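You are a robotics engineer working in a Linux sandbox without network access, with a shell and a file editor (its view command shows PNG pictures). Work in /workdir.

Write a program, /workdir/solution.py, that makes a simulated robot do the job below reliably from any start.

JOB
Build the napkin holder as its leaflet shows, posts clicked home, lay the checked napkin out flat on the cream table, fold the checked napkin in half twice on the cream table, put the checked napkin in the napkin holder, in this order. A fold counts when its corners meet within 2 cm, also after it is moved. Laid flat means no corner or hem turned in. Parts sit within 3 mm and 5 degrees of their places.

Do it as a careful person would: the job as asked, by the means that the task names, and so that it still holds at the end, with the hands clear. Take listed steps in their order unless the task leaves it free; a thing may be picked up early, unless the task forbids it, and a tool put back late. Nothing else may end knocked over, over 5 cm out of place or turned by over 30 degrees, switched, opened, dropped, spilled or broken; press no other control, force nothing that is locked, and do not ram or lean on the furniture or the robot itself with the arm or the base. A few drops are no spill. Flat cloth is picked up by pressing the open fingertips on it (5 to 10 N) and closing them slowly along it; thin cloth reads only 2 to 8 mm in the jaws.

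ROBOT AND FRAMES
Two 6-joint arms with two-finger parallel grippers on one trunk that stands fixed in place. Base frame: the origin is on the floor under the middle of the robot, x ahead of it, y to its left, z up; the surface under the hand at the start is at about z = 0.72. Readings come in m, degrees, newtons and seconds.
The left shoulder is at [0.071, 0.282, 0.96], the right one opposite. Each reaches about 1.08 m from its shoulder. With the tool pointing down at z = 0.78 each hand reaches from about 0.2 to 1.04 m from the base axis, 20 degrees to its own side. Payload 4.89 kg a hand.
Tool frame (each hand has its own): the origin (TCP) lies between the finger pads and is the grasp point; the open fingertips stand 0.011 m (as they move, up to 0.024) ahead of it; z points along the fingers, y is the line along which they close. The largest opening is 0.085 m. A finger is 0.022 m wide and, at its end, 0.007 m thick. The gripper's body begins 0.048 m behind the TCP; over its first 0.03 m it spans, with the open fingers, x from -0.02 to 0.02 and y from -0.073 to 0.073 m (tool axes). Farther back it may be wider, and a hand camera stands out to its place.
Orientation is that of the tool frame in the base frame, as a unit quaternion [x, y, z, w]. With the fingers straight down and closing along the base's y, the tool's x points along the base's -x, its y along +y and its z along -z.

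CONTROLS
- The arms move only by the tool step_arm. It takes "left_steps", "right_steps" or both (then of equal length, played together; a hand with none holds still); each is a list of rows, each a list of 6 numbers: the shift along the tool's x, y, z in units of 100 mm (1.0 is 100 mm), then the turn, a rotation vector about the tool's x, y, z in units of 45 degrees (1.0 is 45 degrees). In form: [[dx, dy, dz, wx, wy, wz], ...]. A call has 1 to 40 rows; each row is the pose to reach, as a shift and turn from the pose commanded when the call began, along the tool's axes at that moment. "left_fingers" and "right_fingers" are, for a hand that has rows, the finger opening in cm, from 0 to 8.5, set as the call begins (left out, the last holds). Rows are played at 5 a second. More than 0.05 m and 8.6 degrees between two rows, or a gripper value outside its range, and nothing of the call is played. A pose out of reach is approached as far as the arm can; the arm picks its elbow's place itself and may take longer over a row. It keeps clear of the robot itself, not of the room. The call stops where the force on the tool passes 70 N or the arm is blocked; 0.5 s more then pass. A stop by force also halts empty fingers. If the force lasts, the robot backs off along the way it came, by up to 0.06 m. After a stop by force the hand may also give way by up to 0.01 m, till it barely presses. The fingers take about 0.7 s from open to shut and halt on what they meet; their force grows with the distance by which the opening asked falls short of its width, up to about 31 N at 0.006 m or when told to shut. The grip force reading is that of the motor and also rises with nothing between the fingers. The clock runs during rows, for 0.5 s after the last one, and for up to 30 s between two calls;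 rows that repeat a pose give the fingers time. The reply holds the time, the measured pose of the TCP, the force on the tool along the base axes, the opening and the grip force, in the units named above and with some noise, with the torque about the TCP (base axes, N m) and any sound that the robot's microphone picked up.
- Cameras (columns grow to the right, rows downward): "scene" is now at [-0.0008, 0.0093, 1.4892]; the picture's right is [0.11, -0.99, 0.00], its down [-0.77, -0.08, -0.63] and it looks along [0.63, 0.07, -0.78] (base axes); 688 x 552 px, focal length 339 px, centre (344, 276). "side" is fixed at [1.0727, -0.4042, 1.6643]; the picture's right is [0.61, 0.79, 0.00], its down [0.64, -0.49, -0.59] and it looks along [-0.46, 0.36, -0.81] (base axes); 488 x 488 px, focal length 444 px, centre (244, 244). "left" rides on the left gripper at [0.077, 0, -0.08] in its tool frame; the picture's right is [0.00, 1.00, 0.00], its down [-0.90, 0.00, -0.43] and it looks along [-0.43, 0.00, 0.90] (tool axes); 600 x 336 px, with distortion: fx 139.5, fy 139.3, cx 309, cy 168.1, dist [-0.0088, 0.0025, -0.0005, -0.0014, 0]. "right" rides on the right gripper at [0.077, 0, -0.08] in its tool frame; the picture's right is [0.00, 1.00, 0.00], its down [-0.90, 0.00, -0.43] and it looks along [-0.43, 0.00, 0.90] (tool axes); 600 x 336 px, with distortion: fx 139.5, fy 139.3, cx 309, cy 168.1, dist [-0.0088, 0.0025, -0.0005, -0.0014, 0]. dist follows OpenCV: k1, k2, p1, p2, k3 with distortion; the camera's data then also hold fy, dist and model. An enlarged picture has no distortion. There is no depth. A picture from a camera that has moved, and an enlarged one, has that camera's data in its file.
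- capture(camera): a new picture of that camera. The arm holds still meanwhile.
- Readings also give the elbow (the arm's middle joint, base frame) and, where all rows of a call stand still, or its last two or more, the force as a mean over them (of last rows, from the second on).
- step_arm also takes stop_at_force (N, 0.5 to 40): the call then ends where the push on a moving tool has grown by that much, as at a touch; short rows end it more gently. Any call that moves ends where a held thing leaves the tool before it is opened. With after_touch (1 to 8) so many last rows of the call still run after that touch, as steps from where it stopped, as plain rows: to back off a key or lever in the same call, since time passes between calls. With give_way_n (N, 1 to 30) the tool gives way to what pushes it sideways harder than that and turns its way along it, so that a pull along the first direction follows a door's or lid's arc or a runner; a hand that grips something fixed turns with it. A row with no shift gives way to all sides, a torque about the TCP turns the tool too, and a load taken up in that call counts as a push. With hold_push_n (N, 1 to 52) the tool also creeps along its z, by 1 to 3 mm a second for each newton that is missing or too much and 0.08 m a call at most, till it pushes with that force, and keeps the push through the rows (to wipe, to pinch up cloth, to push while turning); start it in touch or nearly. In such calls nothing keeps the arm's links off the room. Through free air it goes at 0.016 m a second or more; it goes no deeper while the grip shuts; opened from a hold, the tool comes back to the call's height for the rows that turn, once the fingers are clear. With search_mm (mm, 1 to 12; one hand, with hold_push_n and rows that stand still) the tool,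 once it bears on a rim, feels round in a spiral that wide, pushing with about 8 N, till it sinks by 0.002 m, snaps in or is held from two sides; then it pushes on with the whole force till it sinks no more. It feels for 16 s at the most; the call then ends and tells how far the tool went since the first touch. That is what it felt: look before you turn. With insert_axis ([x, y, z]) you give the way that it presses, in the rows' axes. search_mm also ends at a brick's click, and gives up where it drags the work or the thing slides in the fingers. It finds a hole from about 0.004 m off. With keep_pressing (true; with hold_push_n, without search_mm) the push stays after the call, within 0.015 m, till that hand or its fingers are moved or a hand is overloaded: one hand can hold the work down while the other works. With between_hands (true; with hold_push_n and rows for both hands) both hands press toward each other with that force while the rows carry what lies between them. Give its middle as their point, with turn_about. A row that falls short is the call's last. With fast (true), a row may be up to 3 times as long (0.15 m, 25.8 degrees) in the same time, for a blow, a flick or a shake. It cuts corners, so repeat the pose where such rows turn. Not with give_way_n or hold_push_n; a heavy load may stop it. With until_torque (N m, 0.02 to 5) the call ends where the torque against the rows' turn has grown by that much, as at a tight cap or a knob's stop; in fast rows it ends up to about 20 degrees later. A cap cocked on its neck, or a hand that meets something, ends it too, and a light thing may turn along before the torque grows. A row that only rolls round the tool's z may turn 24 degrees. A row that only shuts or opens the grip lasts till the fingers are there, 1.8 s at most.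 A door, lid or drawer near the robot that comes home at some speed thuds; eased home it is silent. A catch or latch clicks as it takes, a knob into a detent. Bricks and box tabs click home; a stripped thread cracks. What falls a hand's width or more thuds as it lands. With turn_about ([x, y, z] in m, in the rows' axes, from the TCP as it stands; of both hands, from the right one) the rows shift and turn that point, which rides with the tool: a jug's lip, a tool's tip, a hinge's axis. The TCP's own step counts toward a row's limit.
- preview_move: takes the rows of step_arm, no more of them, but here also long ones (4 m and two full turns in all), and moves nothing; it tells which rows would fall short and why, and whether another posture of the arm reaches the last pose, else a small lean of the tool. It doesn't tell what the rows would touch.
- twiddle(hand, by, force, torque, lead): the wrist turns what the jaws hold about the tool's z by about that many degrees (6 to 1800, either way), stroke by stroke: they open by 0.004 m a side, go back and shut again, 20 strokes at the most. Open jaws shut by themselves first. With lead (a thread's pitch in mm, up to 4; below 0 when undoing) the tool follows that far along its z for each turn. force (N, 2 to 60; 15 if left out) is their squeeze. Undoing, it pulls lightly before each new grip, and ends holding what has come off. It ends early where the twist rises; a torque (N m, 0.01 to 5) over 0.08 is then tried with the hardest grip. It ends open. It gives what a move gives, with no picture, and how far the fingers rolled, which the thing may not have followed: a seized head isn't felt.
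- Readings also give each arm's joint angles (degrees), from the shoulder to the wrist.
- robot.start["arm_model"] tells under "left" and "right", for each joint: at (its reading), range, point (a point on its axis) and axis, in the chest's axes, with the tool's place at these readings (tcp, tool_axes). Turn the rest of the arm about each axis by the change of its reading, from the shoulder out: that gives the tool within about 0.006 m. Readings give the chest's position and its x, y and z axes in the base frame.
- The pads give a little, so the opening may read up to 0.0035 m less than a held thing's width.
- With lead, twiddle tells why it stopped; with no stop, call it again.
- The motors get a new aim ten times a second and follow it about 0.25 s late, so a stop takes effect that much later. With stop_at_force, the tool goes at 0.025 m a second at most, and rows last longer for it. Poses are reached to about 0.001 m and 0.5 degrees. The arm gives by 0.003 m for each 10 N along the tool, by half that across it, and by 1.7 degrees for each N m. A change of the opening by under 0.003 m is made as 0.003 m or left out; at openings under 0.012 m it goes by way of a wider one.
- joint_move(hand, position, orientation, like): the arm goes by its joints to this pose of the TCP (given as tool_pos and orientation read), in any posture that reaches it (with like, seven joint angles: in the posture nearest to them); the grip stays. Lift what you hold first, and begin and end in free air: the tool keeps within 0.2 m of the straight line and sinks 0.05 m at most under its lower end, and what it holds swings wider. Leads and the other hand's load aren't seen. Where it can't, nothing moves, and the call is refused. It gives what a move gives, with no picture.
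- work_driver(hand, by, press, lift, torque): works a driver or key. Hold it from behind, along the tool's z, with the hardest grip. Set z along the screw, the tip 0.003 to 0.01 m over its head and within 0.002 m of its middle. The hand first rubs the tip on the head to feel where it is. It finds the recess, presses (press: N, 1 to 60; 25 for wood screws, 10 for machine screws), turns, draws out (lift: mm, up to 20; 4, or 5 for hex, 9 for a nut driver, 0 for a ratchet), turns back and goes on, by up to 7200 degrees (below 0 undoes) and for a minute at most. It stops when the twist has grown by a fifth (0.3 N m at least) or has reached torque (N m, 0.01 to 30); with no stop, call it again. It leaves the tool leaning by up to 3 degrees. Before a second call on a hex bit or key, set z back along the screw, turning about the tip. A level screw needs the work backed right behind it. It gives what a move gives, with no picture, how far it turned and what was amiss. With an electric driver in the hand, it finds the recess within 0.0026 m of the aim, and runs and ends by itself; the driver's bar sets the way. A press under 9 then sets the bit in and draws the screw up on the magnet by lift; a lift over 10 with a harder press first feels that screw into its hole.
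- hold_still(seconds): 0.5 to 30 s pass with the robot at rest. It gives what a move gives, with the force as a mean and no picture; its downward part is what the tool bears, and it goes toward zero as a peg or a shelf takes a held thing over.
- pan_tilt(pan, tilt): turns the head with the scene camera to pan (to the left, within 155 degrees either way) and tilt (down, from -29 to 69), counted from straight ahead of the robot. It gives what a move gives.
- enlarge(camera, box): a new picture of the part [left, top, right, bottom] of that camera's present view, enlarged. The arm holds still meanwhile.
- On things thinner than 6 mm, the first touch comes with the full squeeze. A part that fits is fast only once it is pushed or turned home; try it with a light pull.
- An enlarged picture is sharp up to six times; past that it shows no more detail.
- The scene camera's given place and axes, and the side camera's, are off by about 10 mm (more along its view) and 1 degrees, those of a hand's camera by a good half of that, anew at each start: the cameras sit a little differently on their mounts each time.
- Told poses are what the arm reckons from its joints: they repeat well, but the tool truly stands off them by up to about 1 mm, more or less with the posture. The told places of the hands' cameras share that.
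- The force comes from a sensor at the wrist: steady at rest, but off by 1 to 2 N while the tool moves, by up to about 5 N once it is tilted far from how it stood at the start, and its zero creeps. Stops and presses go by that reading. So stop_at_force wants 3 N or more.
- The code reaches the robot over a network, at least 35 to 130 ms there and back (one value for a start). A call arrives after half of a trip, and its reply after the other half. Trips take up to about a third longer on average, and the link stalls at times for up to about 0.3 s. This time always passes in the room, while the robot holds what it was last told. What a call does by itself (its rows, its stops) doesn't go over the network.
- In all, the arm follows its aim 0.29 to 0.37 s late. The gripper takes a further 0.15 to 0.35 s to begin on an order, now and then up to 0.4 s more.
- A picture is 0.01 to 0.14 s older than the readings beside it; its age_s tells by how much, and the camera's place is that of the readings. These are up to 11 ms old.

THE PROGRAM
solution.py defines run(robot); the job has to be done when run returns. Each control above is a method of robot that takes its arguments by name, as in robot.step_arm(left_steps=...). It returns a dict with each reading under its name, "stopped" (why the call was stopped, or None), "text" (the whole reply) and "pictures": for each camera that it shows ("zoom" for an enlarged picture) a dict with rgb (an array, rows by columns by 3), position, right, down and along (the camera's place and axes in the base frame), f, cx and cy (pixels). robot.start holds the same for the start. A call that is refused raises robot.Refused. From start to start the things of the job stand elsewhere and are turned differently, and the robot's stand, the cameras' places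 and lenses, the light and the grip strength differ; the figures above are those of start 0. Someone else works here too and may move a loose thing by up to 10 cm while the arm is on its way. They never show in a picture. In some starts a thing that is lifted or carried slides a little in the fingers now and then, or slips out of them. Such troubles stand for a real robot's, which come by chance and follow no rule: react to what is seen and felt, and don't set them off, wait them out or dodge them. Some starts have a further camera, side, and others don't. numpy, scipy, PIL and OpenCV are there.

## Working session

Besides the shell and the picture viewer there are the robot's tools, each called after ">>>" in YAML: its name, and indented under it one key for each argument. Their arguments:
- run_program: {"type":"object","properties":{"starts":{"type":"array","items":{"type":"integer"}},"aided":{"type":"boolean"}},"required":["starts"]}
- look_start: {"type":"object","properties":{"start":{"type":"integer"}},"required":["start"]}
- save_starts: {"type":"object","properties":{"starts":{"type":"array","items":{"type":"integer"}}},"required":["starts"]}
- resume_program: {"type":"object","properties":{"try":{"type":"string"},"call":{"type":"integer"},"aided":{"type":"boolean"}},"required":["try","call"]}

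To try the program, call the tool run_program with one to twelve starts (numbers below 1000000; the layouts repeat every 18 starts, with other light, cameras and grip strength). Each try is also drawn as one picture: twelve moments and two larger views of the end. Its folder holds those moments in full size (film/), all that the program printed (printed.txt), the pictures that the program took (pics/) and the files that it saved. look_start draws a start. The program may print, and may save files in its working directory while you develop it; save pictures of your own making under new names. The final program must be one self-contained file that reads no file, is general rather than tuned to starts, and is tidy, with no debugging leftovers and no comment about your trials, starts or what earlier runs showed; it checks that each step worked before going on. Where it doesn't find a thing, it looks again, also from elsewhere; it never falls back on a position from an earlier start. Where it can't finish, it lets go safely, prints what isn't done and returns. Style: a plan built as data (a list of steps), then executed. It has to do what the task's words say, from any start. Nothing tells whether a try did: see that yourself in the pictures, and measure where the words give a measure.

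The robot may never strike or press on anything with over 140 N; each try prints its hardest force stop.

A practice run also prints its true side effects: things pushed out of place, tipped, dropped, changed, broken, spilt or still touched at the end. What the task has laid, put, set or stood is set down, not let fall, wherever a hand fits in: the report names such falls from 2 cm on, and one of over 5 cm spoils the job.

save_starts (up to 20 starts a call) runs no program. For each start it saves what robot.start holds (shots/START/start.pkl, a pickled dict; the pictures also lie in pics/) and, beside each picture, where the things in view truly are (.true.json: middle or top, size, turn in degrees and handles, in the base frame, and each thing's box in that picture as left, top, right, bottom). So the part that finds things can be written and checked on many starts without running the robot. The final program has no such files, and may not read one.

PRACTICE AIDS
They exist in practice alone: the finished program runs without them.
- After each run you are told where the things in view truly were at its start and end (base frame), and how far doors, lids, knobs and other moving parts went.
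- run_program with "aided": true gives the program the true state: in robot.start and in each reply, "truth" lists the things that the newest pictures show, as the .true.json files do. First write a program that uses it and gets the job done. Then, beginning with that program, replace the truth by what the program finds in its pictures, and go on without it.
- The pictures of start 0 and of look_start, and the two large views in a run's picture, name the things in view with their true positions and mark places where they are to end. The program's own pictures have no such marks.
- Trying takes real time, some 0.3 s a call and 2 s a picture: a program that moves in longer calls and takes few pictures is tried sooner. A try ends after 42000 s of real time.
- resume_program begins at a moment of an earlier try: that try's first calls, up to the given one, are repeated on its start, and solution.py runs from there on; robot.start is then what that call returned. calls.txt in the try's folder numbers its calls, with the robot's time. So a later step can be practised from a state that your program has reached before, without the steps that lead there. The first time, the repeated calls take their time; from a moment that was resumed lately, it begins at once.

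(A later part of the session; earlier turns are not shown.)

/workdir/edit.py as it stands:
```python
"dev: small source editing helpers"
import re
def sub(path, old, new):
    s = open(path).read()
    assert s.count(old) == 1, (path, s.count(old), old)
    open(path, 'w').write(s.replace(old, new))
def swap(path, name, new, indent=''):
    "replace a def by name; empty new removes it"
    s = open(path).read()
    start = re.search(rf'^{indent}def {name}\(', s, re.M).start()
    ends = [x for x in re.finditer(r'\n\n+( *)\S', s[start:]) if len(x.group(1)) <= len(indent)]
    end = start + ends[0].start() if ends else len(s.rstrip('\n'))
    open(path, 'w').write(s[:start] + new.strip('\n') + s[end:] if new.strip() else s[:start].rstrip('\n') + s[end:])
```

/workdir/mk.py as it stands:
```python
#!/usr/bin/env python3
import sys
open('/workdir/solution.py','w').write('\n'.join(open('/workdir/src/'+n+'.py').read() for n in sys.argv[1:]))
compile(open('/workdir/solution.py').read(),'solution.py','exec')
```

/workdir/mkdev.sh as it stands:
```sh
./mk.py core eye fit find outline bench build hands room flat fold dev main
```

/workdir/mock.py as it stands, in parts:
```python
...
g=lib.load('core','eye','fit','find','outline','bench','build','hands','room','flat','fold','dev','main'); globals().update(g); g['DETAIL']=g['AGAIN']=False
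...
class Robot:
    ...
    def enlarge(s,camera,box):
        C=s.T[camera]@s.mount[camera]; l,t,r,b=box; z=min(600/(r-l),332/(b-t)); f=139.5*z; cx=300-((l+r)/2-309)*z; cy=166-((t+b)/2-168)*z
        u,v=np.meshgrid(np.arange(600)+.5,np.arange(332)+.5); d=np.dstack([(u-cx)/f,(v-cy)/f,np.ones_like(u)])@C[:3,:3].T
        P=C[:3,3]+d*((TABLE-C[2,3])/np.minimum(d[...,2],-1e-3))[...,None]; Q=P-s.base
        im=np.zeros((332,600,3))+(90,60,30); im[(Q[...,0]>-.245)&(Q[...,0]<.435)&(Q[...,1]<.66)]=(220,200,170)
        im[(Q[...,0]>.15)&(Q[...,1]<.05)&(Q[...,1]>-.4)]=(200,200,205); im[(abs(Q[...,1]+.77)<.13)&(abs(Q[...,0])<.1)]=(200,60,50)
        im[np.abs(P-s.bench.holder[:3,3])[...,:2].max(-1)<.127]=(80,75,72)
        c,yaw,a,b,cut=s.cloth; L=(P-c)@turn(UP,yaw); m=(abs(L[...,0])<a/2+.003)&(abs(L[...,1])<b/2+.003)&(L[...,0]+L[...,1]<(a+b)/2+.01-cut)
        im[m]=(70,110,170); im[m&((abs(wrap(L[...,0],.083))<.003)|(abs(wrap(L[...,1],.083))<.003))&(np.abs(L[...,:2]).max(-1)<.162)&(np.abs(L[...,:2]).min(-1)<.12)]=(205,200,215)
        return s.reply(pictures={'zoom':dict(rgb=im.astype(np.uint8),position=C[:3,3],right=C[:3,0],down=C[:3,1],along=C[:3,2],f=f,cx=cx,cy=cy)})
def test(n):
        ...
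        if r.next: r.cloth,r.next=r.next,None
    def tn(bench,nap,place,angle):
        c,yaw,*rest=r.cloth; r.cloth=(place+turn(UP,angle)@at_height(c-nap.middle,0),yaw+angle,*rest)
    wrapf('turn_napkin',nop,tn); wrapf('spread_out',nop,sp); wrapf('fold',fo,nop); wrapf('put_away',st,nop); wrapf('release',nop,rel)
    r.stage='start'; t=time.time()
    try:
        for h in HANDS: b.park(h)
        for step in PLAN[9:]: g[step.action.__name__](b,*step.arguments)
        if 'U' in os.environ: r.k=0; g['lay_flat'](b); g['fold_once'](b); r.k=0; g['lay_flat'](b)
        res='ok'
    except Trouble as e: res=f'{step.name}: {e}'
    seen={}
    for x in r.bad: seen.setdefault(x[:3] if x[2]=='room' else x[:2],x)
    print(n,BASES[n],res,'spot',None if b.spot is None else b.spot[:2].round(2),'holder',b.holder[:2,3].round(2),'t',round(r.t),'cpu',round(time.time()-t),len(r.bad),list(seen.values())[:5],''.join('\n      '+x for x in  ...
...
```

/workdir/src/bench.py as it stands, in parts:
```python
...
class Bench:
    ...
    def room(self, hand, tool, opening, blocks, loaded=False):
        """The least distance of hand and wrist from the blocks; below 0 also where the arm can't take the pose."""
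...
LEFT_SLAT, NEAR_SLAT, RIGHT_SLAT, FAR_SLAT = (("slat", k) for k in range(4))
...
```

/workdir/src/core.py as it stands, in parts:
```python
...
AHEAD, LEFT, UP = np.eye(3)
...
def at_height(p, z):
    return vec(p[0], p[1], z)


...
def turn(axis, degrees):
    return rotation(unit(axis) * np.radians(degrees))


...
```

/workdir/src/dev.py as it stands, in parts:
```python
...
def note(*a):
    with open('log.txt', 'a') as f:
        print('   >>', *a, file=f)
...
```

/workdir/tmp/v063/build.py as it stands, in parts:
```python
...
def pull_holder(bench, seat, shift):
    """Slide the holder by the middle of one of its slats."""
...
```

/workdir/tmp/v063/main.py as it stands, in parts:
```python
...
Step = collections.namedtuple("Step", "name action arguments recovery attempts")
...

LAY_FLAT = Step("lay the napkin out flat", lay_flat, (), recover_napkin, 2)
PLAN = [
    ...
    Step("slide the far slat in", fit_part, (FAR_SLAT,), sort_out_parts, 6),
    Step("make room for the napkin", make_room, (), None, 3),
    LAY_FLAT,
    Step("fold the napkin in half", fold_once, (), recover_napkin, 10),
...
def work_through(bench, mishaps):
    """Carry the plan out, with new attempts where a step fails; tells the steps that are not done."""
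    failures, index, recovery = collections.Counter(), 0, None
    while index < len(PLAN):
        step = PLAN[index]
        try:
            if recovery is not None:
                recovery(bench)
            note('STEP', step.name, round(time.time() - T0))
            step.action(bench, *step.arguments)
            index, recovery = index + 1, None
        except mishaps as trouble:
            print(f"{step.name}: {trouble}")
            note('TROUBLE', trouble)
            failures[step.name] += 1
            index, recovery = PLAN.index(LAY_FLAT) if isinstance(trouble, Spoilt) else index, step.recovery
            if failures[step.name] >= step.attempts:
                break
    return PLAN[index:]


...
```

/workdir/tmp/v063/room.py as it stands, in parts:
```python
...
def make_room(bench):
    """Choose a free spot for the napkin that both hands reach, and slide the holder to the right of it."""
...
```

```bash
cd /workdir && (F=1 N=40 python3 mock.py 0 > tmp/m0.txt 2>&1 &) ; U=1 N=14 python3 mock.py 13 > tmp/m13.txt 2>&1; sleep 5; cat tmp/m0.txt tmp/m13.txt
```

```text
0 (0.67, 0.046) ok spot [0.62 0.05] holder [ 0.64 -0.21] t 585 cpu 53 0 [] 
      plan cone 3.97 3.72   b push 6 spin -67 way -90 run 0.09 [0.625 0.046]
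      plan tri 1.94 1.9  scrape bb push 6 spin 8 way 0 run 0.09 [0.625 0.046]
      turn [('l', [0.637, 0.155], 6, 0), ('r', [0.661, -0.063], 6, 0)]
      plan turn 135 68 [0.585 0.046]
      turn [('l', [0.662, 0.068], -74, 0), ('r', [0.509, 0.022], -74, 28)]
      plan turn 135 68 [0.585 0.046]
      plan sq 0.95 0.75  scrape bd push 6 spin 0 way 0 run 0.09 [0.625 0.046]
      blunt [-2. -3. -2. 29.] False 
      sweep [('l', [0.737, 0.169], -45, 0)]
      blunt [-3. -3. -1. 27.] False 
      plan sq 0.51 0.18  scrape dd push 6 spin 88 way 0 run 0.09 [0.625 0.046]
      blunt [-2. -3. -2. 29.] False 
      sweep [('l', [0.737, 0.169], -45, 0)]
      blunt [-3. -3. -1. 27.] False 
      plan sq -0.95 -1.32  scrape dd push 6 spin -92 way 0 run 0.09 [0.625 0.046]
      blunt [-2. -3. -2. 29.] False flipped
      sweep [('l', [0.737, 0.169], -45, 0)]
      blunt [-3. -3. -1. 27.] False flipped
      plan sq 0.51 0.18  scrape dd push 6 spin 88 way 0 run 0.09 [0.625 0.046]
      blunt [-2. -3. -2. -1.] True 
      plan 0.63 spin -2 way -90
      plan 0.69 spin 0 way 0
      plan fetch (np.float64(1.33), array([0.  , 0.17, 0.  ]))
      plan 1.01 spin 0 way 0
13 (0.89, 0.045) take the hands away: the napkin does not come flat spot [0.83 0.03] holder [ 0.77 -0.18] t 823 cpu 100 0 [] 
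      TROUBLE no hand reaches the napkin
      TROUBLE no hand reaches the napkin
      TROUBLE no hand reaches the napkin
      TROUBLE no hand reaches the napkin
      TROUBLE no hand reaches the napkin
      TROUBLE no hand reaches the napkin
      TROUBLE no hand reaches the napkin
      TROUBLE no hand reaches the napkin
      TROUBLE no hand reaches the napkin
      TROUBLE no hand reaches the napkin
      TROUBLE no hand reaches the napkin
      TROUBLE no hand reaches the napkin
      TROUBLE no hand reaches the napkin
      TROUBLE no hand reaches the napkin
```

```bash
cd /workdir && cat src/room.py && cat src/bench.py
```

```text
# ---------------------------------------------------------------- a place for the napkin

def bare_cells(view, plan):
    """Where the view shows smooth table or the napkin."""
    maps = colour_maps(view)
    grain = np.hypot(*np.gradient(cv2.GaussianBlur(view.logs[..., 1], (0, 0), 0.8)))
    napkin = ndimage.binary_opening(plan.draw(view, maps["napkin"]) > 0.5, iterations=2)
    smooth = plan.draw(view, maps["table"] * ramp(grain, 0.05, 0.025)) > 0.5
    return ndimage.binary_opening(smooth | ndimage.binary_dilation(napkin, iterations=10), np.ones((13, 13)))


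def survey(bench):
    """Find how far the things behind the holder reach; tells how far the holder can slide to the right."""
    holder = bench.holder[:3, 3]
    plan = Plan(holder, 0.9, 0.005)
    places = plan.grid()
    free = on_holder(bench, places, 0.035)
    for y in (-0.35, 0, 0.4):
        view = look_down(bench, at_height(holder + LEFT * y, TABLE), 0.5)
        free |= bare_cells(view, plan)
        dbg(view, 'map')
    taken = ~ndimage.binary_closing(free, iterations=3) & (inside(bench.table, places) > 0.04)
    taken = places[ndimage.binary_opening(taken, np.ones((5, 5)))] - holder
    behind = taken[(taken[:, 0] > 0.12) & (taken[:, 0] < 0.26) & (np.abs(taken[:, 1]) < 0.45)] + holder
    if len(behind):
        bench.back, bench.back_end = max(bench.back, behind[:, 0].min()), behind[:, 1].max() + 0.02
    beside = taken[(np.abs(taken[:, 0]) < 0.1) & (taken[:, 1] < 0)]
    return min(0.45, -beside[:, 1].max(initial=-1) - SLAB.half[0] - 0.02)


def leeway(points, blocks):
    """How far the points on the table stay from the blocks."""
    return room_around(np.c_[points[:, :2], np.full(len(points), TABLE + 0.01), np.zeros(len(points))], blocks)


def clearance(bench, points, blocks):
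    """How far the points on the table stay from its edge and from the blocks."""
    return min(inside(bench.table, points).min(), leeway(points, blocks))


def rim_of(middle, along, length, width):
    """Points round a rectangle whose length lies along that way."""
    spots = np.array([(a, b) for a in (-0.5, 0, 0.5) for b in (-0.5, 0, 0.5)])
    return middle + spots @ (along * length, np.cross(UP, along) * width)


def strain(bench, spot):
    """How awkward it is for the arms to work on a napkin that is spread out about the spot."""
    total = 0.0
    for hand, side in SIDES.items():
        near, far = (norm(at_height(spot + vec(x, side * SIDE / 2, 0) - bench.rig.arms[hand].root, 0))
                     for x in (-SIDE / 2, SIDE / 2))
        total += (max(0, far - 0.8) / 0.1) ** 2 + (max(0, 0.45 - near) / 0.07) ** 2
    return total + (max(0, 0.57 - spot[0]) / 0.06) ** 2 + (max(0, abs(spot[1]) - 0.05) / 0.12) ** 2


def make_room(bench):
    """Choose a free spot for the napkin that both hands reach, and slide the holder to the right of it."""
    bench.heap = None
    check_holder(bench)
    run, holder, blocks = survey(bench), bench.holder[:3, 3], bench.fixtures()[1:]

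    def cost(spot):
        shift = max(0, holder[1] - spot[1] + 0.43)
        spare = clearance(bench, rim_of(spot, AHEAD, SIDE, SIDE + 0.08), blocks)
        if spare < 0.01 or shift > run + 0.07:
            return np.inf
        return strain(bench, spot) + shift + 20 * max(0, shift - run) + 40 * max(0, 0.035 - spare)

    bench.spot = min(Plan(holder, 0.6, 0.015).grid().reshape(-1, 3), key=cost)
    if cost(bench.spot) == np.inf:
        raise Trouble("there is no room on the table for the napkin")
    shift = min(run, holder[1] - bench.spot[1] + 0.43)
    note('room', bench.spot, 'run', run, 'shift', shift, 'back', bench.back, bench.back_end, 'holder', holder)
    if shift > 0.025:
        pull_holder(bench, RIGHT_SLAT, -LEFT * shift - AHEAD * min(0.03, shift / 4))


# ---------------------------------------------------------------- the work place and the ways through it

def block(middle, half, axes=None):
    return pose(middle, axes), np.asarray(half, float)


def block_of(shape, frame):
    return frame @ pose(shape.middle), shape.half


def room_around(balls, blocks):
    """The least distance between balls, rows of (middle, radius), and blocks."""
    frames, halves = np.array([b[0] for b in blocks]), np.array([b[1] for b in blocks])
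    beyond = np.abs((balls[:, :3] - frames[:, None, :3, 3]) @ frames[:, :3, :3]) - halves[:, None]
    return float((np.linalg.norm(np.maximum(beyond, 0), axis=2) + np.minimum(beyond.max(2), 0) - balls[:, 3]).min())


@functools.cache
def hand_balls(opening):
    """Balls that fill the hand and its camera; the larger ones are oversized to keep them farther off."""
    tip, y = tip_reach(opening), opening / 2
    half = [(x, y + 0.0035, tip - z, 0.0035) for x in (-0.008, 0, 0.008) for z in (0.003, 0.011)]
    half += [(x, y + 0.007, tip - z, 0.007) for x in (-0.004, 0.004) for z in (0.021, 0.033)]
    half += [(0, y + 0.016, tip - 0.052, 0.016), (0, 0.045 + opening / 8, -0.064, 0.024), (0, 0.015, -0.068, 0.024)]
    middle = [(0, 0, -0.105, 0.048), (0, 0, -0.15, 0.052), (0, 0, -0.2, 0.055), (0.083, 0, -0.09, 0.027)]
    return np.array(half + [(x, -y, z, r) for x, y, z, r in half] + middle)


class Part:
    def __init__(self, shape, frame):
        self.shape, self.frame = shape, frame

    @property
    def place(self):
        return self.frame[:3, 3]


class Load:
    """A part in a hand: `frame` is its frame in the tool's, `origin` where it was taken from."""

    def __init__(self, part, hand, grip, place):
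        self.shape, self.origin, self.hand, self.grip = part.shape, part.frame, hand, grip
        self.frame = pose(place * (1, 0, 1), grip.frame[:3, :3].T)

    def tool(self, frame):
        """The tool pose that puts the part in that frame."""
        return frame @ np.linalg.inv(self.frame)


class Bench:
    """What is known of the table and the things on it; moves the hands past them."""

    def __init__(self, robot):
        self.rig = Rig(robot)
        self.eyes = {hand: Eye(self.rig, hand) for hand in HANDS}
        self.holder = self.table = self.heap = self.load = None
        self.back, self.back_end = 2.0, 2.0
        self.spot = self.napkin = self.seen = self.trail = None
        self.hems, self.pinches, self.rounds, self.missed = [], [], [], []
        self.turns, self.nearly, self.flipped = 0, 0, False
        self.fitted, self.loose, self.clicked = {}, [], set()

    def things(self, skip=None):
        """The plate and the parts, as (shape, frame)."""
        if self.holder is None:
            return []
        return ([(PLATE, self.holder)] + [(shape, self.holder @ SEATS[seat]) for seat, shape in self.fitted.items()]
                + [(part.shape, part.frame) for part in self.loose if part is not skip])

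    def fixtures(self):
        """The table, the robot's stand and trunk, and whatever stands behind the work and beside the table."""
        lean = turn((0, 1, 0), 30)
        blocks = [block((1, 0, TABLE - 1), (2, 2, 1)), block((-0.1, 0, 0.4), (0.28, 0.7, 0.4)), block((-0.2, 0, 0.5), (0.25, 0.06, 1)),
                  block(vec(self.back, self.back_end - 2, TABLE) + lean[:, 0], (1, 2, 0.33), lean)]
        if self.table is not None:
            (near, _, _), (far, left, _) = self.table.min(0), self.table.max(0)
            blocks += [block((near + 1, left + 1.12, TABLE), (1, 1, 0.2)), block((far + 1.01, 0, TABLE + 1.11), (1, 3, 1))]
        return blocks

    def blocks(self, skip=None):
        """All that the hands have to miss: the fixtures and the things."""
        blocks = self.fixtures()
        blocks += [block_of(SLAB if shape is PLATE else shape, frame) for shape, frame in self.things(skip)]
        if self.holder is not None:
            blocks += [(self.holder @ pose(peg), vec(0.004, 0.004, 0.009)) for peg in PEGS]
        return blocks + ([] if self.heap is None else [self.heap])

    def carries(self, hand):
        return self.load is not None and self.load.hand == hand

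    def room(self, hand, tool, opening, blocks, loaded=False):
        """The least distance of hand and wrist from the blocks; below 0 also where the arm can't take the pose."""
        arm = self.rig.arms[hand]
        if arm.margin(tool) < 4:
            return -1.0
        balls = hand_balls(round(opening, 3)).copy()
        if loaded and self.carries(hand):
            balls = np.r_[balls, np.insert(apply(self.load.frame, self.load.shape.hull), 3, 0.009, axis=1)]
        balls[:, :3] = apply(tool, balls[:, :3])
        other_arm = block(arm.root * (1, -1, 1) + (0.09, 0, 0.24), (0.13, 0.14, 0.35))
        return room_around(np.r_[balls, np.c_[arm.solve(tool)[1][2:], np.full(3, 0.075)]], blocks + [other_arm])

    def passable(self, hand, stops, blocks):
        for begin, end in zip(stops, stops[1:]):
            between, angle = self.rig.arms[hand].line(begin, end)
            count = 2 + int(max(norm(end[:3, 3] - begin[:3, 3]) / 0.025, angle / 8))
            if min(self.room(hand, between(k / count), 0.06, blocks, True) for k in range(1, count)) < 0:
                return False
        return True

    def ways(self, hand, here, goal):
        """The stops between two poses, by ever higher ways; a part is carried low where it can be."""
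        arm = self.rig.arms[hand]
        if self.carries(hand):
            yield [here, shifted(goal, UP * (here - goal)[2, 3])]
            yield [here, goal]
        for height in (0.83, 0.92, 1.05):
            first, last = (shifted(frame, UP * max(0, height - frame[2, 3])) for frame in (here, goal))
            yield [first, last]
            out = direction(heading((first + last)[:3, 3] - 2 * arm.root))
            yield [first, pose(at_height(arm.root + out * 0.5, height + 0.05), facing((arm.yaw(first) + arm.yaw(last)) / 2)), last]

    def travel(self, hand, goal, fingers=None, speed=0.24):
        """Up, across and down to the goal, by the lowest way that is free."""
        here, blocks = self.rig.tool(hand), self.blocks()
        stops = next((stops for stops in self.ways(hand, here, goal) if self.passable(hand, stops, blocks)), None)
        if stops is None:
            raise Trouble(f"no free way for the {hand} hand")
        stops = [b for a, b in zip([here] + stops, stops + [goal]) if not np.allclose(a, b)]
        reply = self.rig.move(hand, *stops or [goal], fingers=fingers, speed=speed)
        if reply["stopped"] or norm(self.rig.place(hand) - goal[:3, 3]) > 0.01:
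            raise Trouble(f"the {hand} hand did not get there: {reply['stopped']}")

    def park(self, hand):
        spot = vec(0.33, SIDES[hand] * 0.75, 1.08)
        if norm(self.rig.place(hand) - spot) > 0.05:
            self.travel(hand, pose(spot, facing(SIDES[hand] * 20)))

    def take_over(self, hand):
        """Get the other arm out of this one's way."""
        self.park(other(hand))

    def viewpoint(self, hand, target, distance, yaw=0.0):
        """A pose from which the hand's camera sees the target from as straight above as the arm allows."""
        out, blocks = heading(target - self.rig.arms[hand].root), self.blocks()
        for lean in (-10, 0, 10, 20, 30, 40, 50):
            tool = self.eyes[hand].aim(target, distance, turn(direction(out - 90), lean) @ facing(yaw))
            if self.room(hand, tool, 0.085, blocks) > 0.02:
                return tool
        return None

    def view(self, hand, points, distance, yaw=0.0):
        """Go and look at the points from above."""
        tool = self.viewpoint(hand, np.mean(points, axis=0), distance, yaw)
        if tool is None:
            raise Trouble(f"the {hand} hand's camera can't get there")
        self.take_over(hand)
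        self.travel(hand, tool, fingers=0.085)
        return self.eyes[hand].look(points)

    def nearer_hand(self, place):
        return min(HANDS, key=lambda hand: abs(norm(at_height(place - self.rig.arms[hand].root, 0)) - 0.5))

    def supports(self, middle, half, cell):
        """Points of a grid about `middle` on the table or on the plate."""
        places = Plan(middle, half, cell).grid().reshape(-1, 3)
        places = places[inside(self.table, places) > -0.01]
        on_plate = np.abs(apply(np.linalg.inv(self.holder), places)[:, :2]).max(1) < SLAB.half[0]
        places[on_plate, 2] = self.holder[2, 3]
        return places


def apart(bench, tools):
    """The least distance between the two hands and arms in these poses."""
    balls, own = [], hand_balls(0.06)
    for hand, tool in tools.items():
        arm = bench.rig.arms[hand]
        joints = (arm.solve(tool) or (None, np.array([arm.root, apply(tool, -UP * arm.hand)])))[1]
        links = np.linspace(joints[:-1], joints[1:], 5).reshape(-1, 3)
        balls.append(np.r_[np.c_[apply(tool, own[:, :3]), own[:, 3]], np.c_[links, np.full(len(links), 0.072)]])
    first, second = balls[0][:, None], balls[1]
    return (np.linalg.norm((first - second)[..., :3], axis=2) - (first + second)[..., 3]).min()


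def touching(point, axes, opening=0.0):
    """The tool pose whose fingertips stand over the point, with their lowest edge at its height."""
    drop = 0.011 * abs(axes[2, 0]) + (opening / 2 + 0.007) * abs(axes[2, 1])
    return pose(point + UP * drop - axes[:, 2] * tip_reach(opening), axes)


def area(middle, half, height=0.05):
    """The corners of a box that stands on the table."""
    return at_height(middle, TABLE + height / 2) + SIGNS * (half, half, height / 2)


# ---------------------------------------------------------------- grips and regrips

SEATS = {("post", k): pose(PEGS[k] + UP * POST.half[2]) for k in range(4)}
SEATS |= {("slat", k): pose((PEGS[k] + PEGS[(k + 1) % 4]) / 2 + UP * 0.028, turn(UP, 90 * k)) for k in range(4)}
LEFT_SLAT, NEAR_SLAT, RIGHT_SLAT, FAR_SLAT = (("slat", k) for k in range(4))
SYMMETRIES = {POST: [pose((0, 0, 0), turn(UP, 90 * k)) for k in range(4)],
              SLAT: [np.diag([a, b, a * b, 1.0]) for a in (1, -1) for b in (1, -1)]}


class Grip:
    """A tool pose in a part's frame, as deep as the fingertips can go and stay within the part's outline."""

    def __init__(self, shape, closing, angle, shift=0.0, spare=0.003):
        y = np.eye(3)[closing]
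        z = turn(y, angle) @ np.eye(3)[3 - closing]
        x, point = np.cross(y, z), vec(shift, 0, 0)
        ahead = np.abs(z) > 0.1
        depth = ((shape.half - spare - point * np.sign(z) - 0.011 * np.abs(x))[ahead] / np.abs(z[ahead])).min()
        self.frame = pose(point + z * (min(depth, 0.018) - TIP), np.column_stack([x, y, z]))
        self.width, self.centred = 2 * shape.half[closing], shift == 0
        self.cost = 12 * abs(shift) + 40 * (spare - 0.003)
        ends = apply(np.linalg.inv(self.frame), shape.corners) - (0.077, 0, -0.08)
        self.cost += 0.6 * (np.degrees(np.arctan2(ends[:, 0], ends[:, 2])).max() > 21)


GRIPS = {POST: [Grip(POST, 1, quarter + angle) for quarter in (0, 90, 180, 270) for angle in (0, 20, 33, 45, 57, 70)],
         SLAT: [Grip(SLAT, 1, angle, shift, spare) for angle in (-40, -20, 0, 20, 40)
                for shift in (0, -0.03, 0.03, -0.06, 0.06) for spare in (0.006, 0.016)]
         + [Grip(SLAT, 2, angle, shift) for angle in (-20, 0, 20) for shift in (0, -0.03, 0.03, -0.06, 0.06)]}
PLAY = 0.011


def backed(tool, shape):
    """Where a hand waits and looks before it goes to that pose."""
    return shifted(tool, UP * (0.04 if shape is POST else 0.06) - tool[:3, 2] * 0.05)


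def holds(bench, shape, frame, blocks, hands=HANDS, slant=0.3):
    """The ways to hold a part in that frame, closing about level: (hand, grip) -> (cost, tool pose)."""
    found = {}
    for symmetry, grip in itertools.product(SYMMETRIES[shape], GRIPS[shape]):
        tool = frame @ symmetry @ grip.frame
        if abs(tool[2, 1]) > slant or tool[2, 2] > -0.5:
            continue
        for hand in hands:
            arm, opening = bench.rig.arms[hand], grip.width + PLAY
            margin = arm.margin(shifted(tool, UP * 0.1))
            if margin < 6 or bench.room(hand, tool, opening, blocks) < 0.001 or arm.margin(backed(tool, shape)) < 6:
                continue
            cost = (grip.cost + 1 + tool[2, 2] + max(0, 25 - margin) / 25 + 0.3 * (hand == "left")
                    + max(0, 0.012 - bench.room(hand, tool, opening, blocks[1:])) * 80)
            if cost < found.get((hand, grip), (np.inf,))[0]:
                found[hand, grip] = cost, tool
    return found


def best_leg(first, second):
    """The cheapest way to hold a part at both ends of a carry, as (cost, hand, grip, pick pose, put pose)."""
    legs = [(1 + first[key][0] + second[key][0], *key, first[key][1], second[key][1]) for key in first if key in second]
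    return min(legs, key=lambda leg: leg[0], default=(np.inf,) + (None,) * 4)


def rests(bench, part, blocks):
    """Free frames in which the part could be put down for a new grip."""
    reach, plate = norm(part.shape.half) + 0.03, len(bench.fixtures())
    free = [place for place in bench.supports(bench.holder[:3, 3], 0.5, 0.05)
            if inside(bench.table, place) > reach and room_around(np.r_[place + UP * (reach + 0.002), reach][None], blocks) > 0
            and room_around(np.r_[place + UP * 0.013, reach][None], blocks[1:plate] + blocks[plate + 1:]) > 0
            and abs(np.abs(apply(np.linalg.inv(bench.holder), place)[:2]).max() - SLAB.half[0]) > reach]
    spots = []
    for place in sorted(free, key=lambda place: norm(place - part.place) + norm(place - bench.holder[:3, 3])):
        if len(spots) < 5 and all(norm(place - spot) > 0.12 for spot in spots):
            spots.append(place)
    kinds = [(np.eye(3), yaw) for yaw in range(0, 90 if part.shape is POST else 180, 30)]
    kinds += [(LYING, yaw) for yaw in range(0, 360, 30) if part.shape is POST]
    return [resting(part.shape, turn(UP, yaw) @ axes, spot) for spot in spots for axes, yaw in kinds]


def route(bench, part, goal):
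    """The cheapest way to get the part to the goal, with up to two regrips: its cost, its first leg and
    whether that leg ends at the goal."""
    blocks = bench.blocks(skip=part)
    start, end = holds(bench, part.shape, part.frame, blocks), holds(bench, part.shape, goal, blocks)
    direct = best_leg(start, end)
    options = [(direct[0], direct, True)]
    if start and end and direct[0] > 4:
        stops = [holds(bench, part.shape, frame, blocks) for frame in rests(bench, part, blocks)]
        lasts = [best_leg(stop, end)[0] for stop in stops]
        for stop, last in zip(stops, lasts):
            first = best_leg(start, stop)
            if first[0] < np.inf:
                last = min([last] + [best_leg(stop, later)[0] + more for later, more in zip(stops, lasts) if more < last])
                options.append((first[0] + last, first, False))
    return min(options, key=lambda option: option[0])
```

```bash
cd /workdir && grep -n "def pull_holder" -A48 src/build.py && grep -n "def check_holder" -A32 src/build.py
```

```text
347:def pull_holder(bench, seat, shift):
348-    """Slide the holder by the middle of one of its slats."""
349-    check_holder(bench)
350-    frame = bench.holder @ SEATS[seat]
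351-    blocks = bench.fixtures()
352-    cost, hand, grip, tool, _ = best_leg(*[{key: hold for key, hold in holds(bench, SLAT, place, blocks).items() if key[1].centred}
353-                                           for place in (frame, shifted(frame, shift))])
354-    if cost == np.inf:
355-        raise Trouble("no hand reaches the holder's side")
356-    bench.take_over(hand)
357-    bench.travel(hand, shifted(tool, UP * 0.06), fingers=grip.width + PLAY)
358-    close_on(bench, hand, grip, tool)
359-    start = bench.rig.place(hand)
360-    bench.rig.nudge(hand, shift, speed=0.06)
361-    bench.holder = shifted(bench.holder, at_height(bench.rig.place(hand) - start, 0))
362-    let_go(bench, hand, grip)
363-    check_holder(bench)
364-    press_home(bench, seat)
365-
366-
367-def free_space(bench, shape, frame, blocks):
368-    """How far a part in that frame stays from the blocks and from the table's edge."""
369-    points = apply(frame, shape.hull)
370-    return room_around(np.insert(points, 3, 0, axis=1), blocks[1:]), inside(bench.table, points).min()
371-
372-
373-def shoves(bench, part):
374-    """The pushes, shortest first, that leave the part where a hand can take it, as (hand, tool pose, shift)."""
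375-    shape, blocks = part.shape, bench.blocks(skip=part)
376-    room, edge = free_space(bench, shape, part.frame, blocks)
377-    for distance, angle in itertools.product((0.03, 0.06, 0.09, 0.12, 0.15), (0, 180, 8, -8, 172, -172) if shape is SLAT else range(0, 360, 20)):
378-        way = direction(heading(part.frame[:3, 0]) + angle)
379-        track = np.array([free_space(bench, shape, shifted(part.frame, way * s), blocks) for s in np.arange(0.015, distance + 0.01, 0.015)])
380-        if ((track.min(0) > (min(room, 0) - 0.003, min(edge, 0.02) - 0.01)).all()
381-                and len(holds(bench, shape, shifted(part.frame, way * distance), blocks)) > 3):
382-            rear = part.frame[:3, :3] @ (shape.half * np.sign(-way @ part.frame[:3, :3]) * ((1, 0, 0) if shape is SLAT else 1))
383-            behind = at_height(part.place + (rear if shape is SLAT else way * (rear @ way)) - way * 0.022, TABLE + 0.005)
384-            for hand, side, tilt in itertools.product(HANDS[::-1], (90, -90, 0, 180), (0, 20, -20)):
385-                tool = touching(behind, facing(heading(way) + side, tilt))
386-                if all(bench.room(hand, shifted(tool, shift), 0, blocks) > -0.003
387-                       for shift in [UP * 0.08, *np.outer(np.arange(0, distance + 0.03, 0.015), way)]):
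388-                    yield hand, tool, way * distance
389-
390-
391-def shove(bench, parts):
392-    """Push one of the parts, which lie too close to other things for a grip, into the open."""
393-    for part in parts:
394-        for hand, tool, shift in shoves(bench, part):
395-            note('shove', hand, part.place, shift)
88:def check_holder(bench, hand=None):
89-    """Look at the holder from above, and search for it if it has been moved."""
90-    for _ in range(2):
91-        view = bench.view(hand or bench.nearer_hand(bench.holder[:3, 3]), holder_box(bench), 0.36)
92-        if track_holder(bench, [view], 0.02):
93-            return view
94-        locate_plate(bench)
95-    raise Trouble("the holder does not show clearly")
96-
97-
98-@functools.cache
99-def holder_shape(seats):
100-    boxes = list(PLATE.boxes)
101-    for seat in seats:
102-        frame, shape = SEATS[seat], POST if seat[0] == "post" else SLAT
103-        boxes += list(np.c_[apply(frame, shape.boxes[:, :3]), shape.boxes[:, 3:] @ np.abs(frame[:3, :3]).T])
104-    return Shape(boxes)
105-
106-
107-def take_stock(bench):
108-    """Find the holder and all loose parts anew, from as many places as it takes."""
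109-    bench.loose = []
110-    check_holder(bench, "right")
111-    missing = {shape: 4 - list(bench.fitted.values()).count(shape) for shape in (POST, SLAT)}
112-    looks = [((-0.04, -0.11), 0.5), ((-0.04, -0.3), 0.36), ((-0.1, 0.1), 0.36), ((-0.14, -0.15), 0.3), ((0, 0), 0.3),
113-             ((0.1, -0.3), 0.3), ((-0.1, -0.5), 0.36), ((-0.05, 0.35), 0.36)]
114-    for k, (offset, distance) in enumerate(looks):
115-        middle = bench.holder[:3, 3] + vec(*offset, 0)
116-        hand = "right" if bench.viewpoint("right", middle, distance) is not None else "left"
117-        view = bench.view(hand, middle + SIGNS * (0.46 * distance, 0.7 * distance, 0), distance)
118-        for shape in (SLAT, POST):
119-            if missing[shape]:
120-                for frame, share in find_parts(view, shape, bench.supports(middle, 0.8 * distance, 0.004), missing[shape], bench.things()):
```

```bash
cd /workdir && python3 - <<'E'
from edit import sub
sub('src/room.py','''    """Choose a free spot for the napkin that both hands reach, and slide the holder to the right of it."""''','''    """Choose a free spot for the napkin that both hands reach, and a berth for the holder to the right of it."""''')
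sub('src/room.py','''    shift = min(run, holder[1] - bench.spot[1] + 0.43)
    note('room', bench.spot, 'run', run, 'shift', shift, 'back', bench.back, bench.back_end, 'holder', holder)
    if shift > 0.025:
        pull_holder(bench, RIGHT_SLAT, -LEFT * shift - AHEAD * min(0.03, shift / 4))''','''    shift = np.clip(holder[1] - bench.spot[1] + 0.43, 0, run)
    bench.berth = holder - LEFT * shift - AHEAD * min(0.03, shift / 4)
    note('room', bench.spot, 'run', run, 'shift', shift, 'back', bench.back, bench.back_end, 'holder', holder)


def clear_spot(bench):
    shift = at_height(np.minimum(bench.berth - bench.holder[:3, 3], 0), 0)
    if shift[1] < -0.025:
        bench.seen = None
        pull_holder(bench, RIGHT_SLAT, shift)''')
sub('src/room.py','def make_room(bench):','def choose_spot(bench):')
sub('src/bench.py','self.spot = self.napkin','self.spot = self.berth = self.napkin')
sub('src/main.py','''LAY_FLAT = Step("lay the napkin out flat", lay_flat, (), recover_napkin, 2)''','''FRESH_START = Step("slide the holder aside", clear_spot, (), recover_napkin, 4)''')
sub('src/main.py','''    Step("make room for the napkin", make_room, (), None, 3),
    LAY_FLAT,''','''    Step("find room for the napkin", choose_spot, (), None, 3),
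    FRESH_START,
    Step("lay the napkin out flat", lay_flat, (), recover_napkin, 2),''')
sub('src/main.py','PLAN.index(LAY_FLAT)','PLAN.index(FRESH_START)')
sub('mock.py',"r.k=0; g['lay_flat'](b); g['fold_once']","r.k=0; r.next=1; g['clear_spot'](b); r.cloth,r.next=r.next,None; g['lay_flat'](b); g['fold_once']")
E
grep -n "def close_on" -A22 src/build.py; grep -n "def let_go" -A14 src/build.py; grep -n "make_room\|LAY_FLAT" -r src/*.py st.py tmp/*.py | head; cat st.py | head -60
```

```text
151:def close_on(bench, hand, grip, tool):
152-    """Lower the open fingers to that pose and shut them."""
153-    rig = bench.rig
154-    rig.move(hand, shifted(tool, UP * 0.04), fingers=grip.width + PLAY, rest=3)
155-    if rig.move(hand, tool, speed=0.06, stop_at_force=8)["stopped"]:
156-        rig.nudge(hand, UP * 0.06)
157-        raise Trouble("the fingers met something on their way to the part")
158-    rig.stay(hand, fingers=0)
159-    if not gripping(rig, hand, grip):
160-        let_go(bench, hand, grip)
161-        raise Trouble("the fingers did not shut on the part")
162-
163-
164-def gripping(rig, hand, grip):
165-    return grip.width - 0.005 < rig.opening(hand) < grip.width + 0.003
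166-
167-
168-def let_go(bench, hand, grip):
169-    bench.rig.stay(hand, 3, fingers=grip.width + PLAY)
170-    bench.load = None
171-    bench.rig.nudge(hand, UP * 0.06, speed=0.12)
172-
173-
168:def let_go(bench, hand, grip):
169-    bench.rig.stay(hand, 3, fingers=grip.width + PLAY)
170-    bench.load = None
171-    bench.rig.nudge(hand, UP * 0.06, speed=0.12)
172-
173-
174-def pick(bench, part, hand, grip, tool):
175-    """Look at the part once more and take it, unless it lies so differently that the grip has to be chosen anew."""
176-    bench.take_over(hand)
177-    bench.travel(hand, backed(tool, part.shape), fingers=0.085)
178-    view = bench.eyes[hand].look(apply(part.frame, part.shape.corners + SIGNS * 0.018))
179-    expected = tool @ np.linalg.inv(grip.frame)
180-    part.frame = nearest_alike(sight_part(bench, view, part), expected, SYMMETRIES[part.shape])
181-    distance, angle = gap_between(part.frame, expected)
182-    note('pick', hand, round(distance * 1000, 1), round(angle, 1))
src/cloth.py:53:def make_room(bench):
tmp/cloth_old.py:53:def make_room(bench):
tmp/tm2.py:13:    t=time.time(); make_room(b); print(s,round(time.time()-t,1),(b.table-(bx,by,0))[:,:2].round(2).tolist())
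"recorded state -> bench"
import sys; sys.path.insert(0,'/workdir')
import ds,types,time,pickle,cv2,glob
from ds import *
G=load('core','eye','fit','find','outline','bench','build','hands','room','flat','fold'); G['variant']=lambda n,o:o[0]; G['note']=lambda *a:None; ds.g.update(G); globals().update(G)
S0=pickle.load(open('/workdir/shots/0/start.pkl','rb'))
def bench_of(s):
    if isinstance(s,str): s=pickle.load(open(s,'rb'))
    b=Bench(types.SimpleNamespace(start=S0))
    b.table,b.holder,b.spot,b.trail=s['table'],s['holder'],s['spot'],s['trail']; b.back,b.back_end=s['back']; b.fitted={k:(POST if k[0]=='post' else SLAT) for k in SEATS}
    b.hems=s.get('more',{}).get('hems',[])
    return b
def layouts():
    "one bench per layout"
    out={s%18:bench_of(sorted(glob.glob(f'/workdir/runs/062_start{s}/d*_state.pk'))[0]) for s in range(84,96)}
    for f in sorted(glob.glob('/workdir/runs/0[6-9]*_start*/'),reverse=True):
        k=int(f.split('start')[1].split('/')[0].split('_')[0])%18; p=sorted(glob.glob(f+'d*_state.pk'))
        if k not in out and p:
            try: out[k]=bench_of(p[0])
            except Exception: pass
    return dict(sorted(out.items()))
def synth(c,yaw,a=.331,b=.331):
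    plan=Plan(c,.45,.002,TABLE+.003); L=(plan.grid()-c)@turn(UP,yaw); m=(abs(L[...,0])<a/2+.002)&(abs(L[...,1])<b/2+.002)
    return Outline(plan,m,m&((abs(wrap(L[...,0],.083))<.003)|(abs(wrap(L[...,1],.083))<.003))&(np.abs(L[...,:2]).max(-1)<.162)&(np.abs(L[...,:2]).min(-1)<.12))
```

```bash
cd /workdir && python3 - <<'E'
from edit import sub
sub('mock.py',"L=(P-c)@turn(UP,yaw); m=","L=(P-c)@turn(UP,yaw); L[...,0]+=L[...,1]*.07*('K' in os.environ and a>.3 and b>.3); m=")
E
(K=1 N=40 python3 mock.py 0 > tmp/m0.txt 2>&1 &) ; U=1 N=16 python3 mock.py 13 > tmp/m13.txt 2>&1; sleep 5; cat tmp/m0.txt tmp/m13.txt
```

```text
0 (0.67, 0.046) ok spot [0.62 0.05] holder [ 0.64 -0.21] t 478 cpu 60 0 [] 
      plan cone 3.97 3.72   b push 6 spin -67 way -90 run 0.09 [0.625 0.046]
      plan tri 1.94 1.9  scrape bb push 6 spin 8 way 0 run 0.09 [0.625 0.046]
      turn [('l', [0.641, 0.153], 6, 0), ('r', [0.664, -0.066], 6, 0)]
      plan turn 135 68 [0.585 0.046]
      turn [('l', [0.662, 0.068], -74, 0), ('r', [0.509, 0.022], -74, 28)]
      plan turn 135 68 [0.585 0.046]
      plan sq 0.95 0.75  scrape bd push 6 spin 0 way 0 run 0.09 [0.625 0.046]
      blunt [17. -2. -1. -1.] False 
      sweep [('l', [0.711, 0.144], 49, 0), ('r', [0.54, -0.052], 49, 0)]
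      blunt [16. -4. -3. -3.] False 
      turn [('l', [0.693, 0.122], -42, 0), ('r', [0.546, -0.042], -42, 0)]
      plan turn 84 84 [0.585 0.046]
      plan sq 0.39 0.19  scrape dd push 6 spin 0 way 0 run 0.09 [0.625 0.046]
      blunt [-3. -2. -1. -1.] True 
      sweep [('l', [0.711, 0.144], 49, 0), ('r', [0.54, -0.052], 49, 0)]
      plan 0.65 spin -2 way -90
      plan 0.69 spin 0 way 0
      plan fetch (np.float64(1.33), array([0.  , 0.17, 0.  ]))
      plan 1.01 spin 0 way 0
13 (0.89, 0.045) ok spot [0.83 0.03] holder [ 0.77 -0.4 ] t 1043 cpu 138 17 [('spread_out', 'right', 'room', [0.75, -0.42, 0.76], -0.001)] 
      blunt [-3. -2. -3. 15.] False 
      turn [('l', [0.9, 0.103], -44, 0), ('r', [0.748, -0.055], -44, 0)]
      plan turn 88 88 [0.79 0.03]
      plan sq 0.37 0.19  scrape dd push 6 spin 0 way 0 run 0.09 [0.83 0.03]
      blunt [-3. -2. -3. -2.] True 
      plan 1.73 spin -2 way 0
      turn [('l', [0.703, 0.19], 25, 0), ('r', [0.796, -0.01], 25, 0)]
      plan turn -180 -90 [0.79 0.03]
      turn [('l', [0.69, 0.076], 65, 0), ('r', [0.893, -0.01], 65, 8)]
      plan turn -180 -90 [0.79 0.03]
      plan sq 0.22 0.0  scrape dd push 6 spin 0 way 0 run 0.09 [0.83 0.1 ]
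      blunt [15. -4. -2. -3.] False 
      turn [('l', [0.901, 0.173], -44, 0), ('r', [0.748, 0.015], -44, 0)]
      plan turn 88 88 [0.79 0.03]
      plan sq 0.37 0.19  scrape dd push 6 spin 0 way 0 run 0.09 [0.83 0.03]
      blunt [-3. -2. -3. -2.] True 
```

```bash
cd /workdir && mkdir -p tmp/v064 && cp src/{core,eye,fit,find,outline,bench,build,hands,room,flat,fold,dev,main}.py tmp/v064/ && ./mkdev.sh && python3 -c "import solution" && wc -l solution.py
```

```text
2888 solution.py
```

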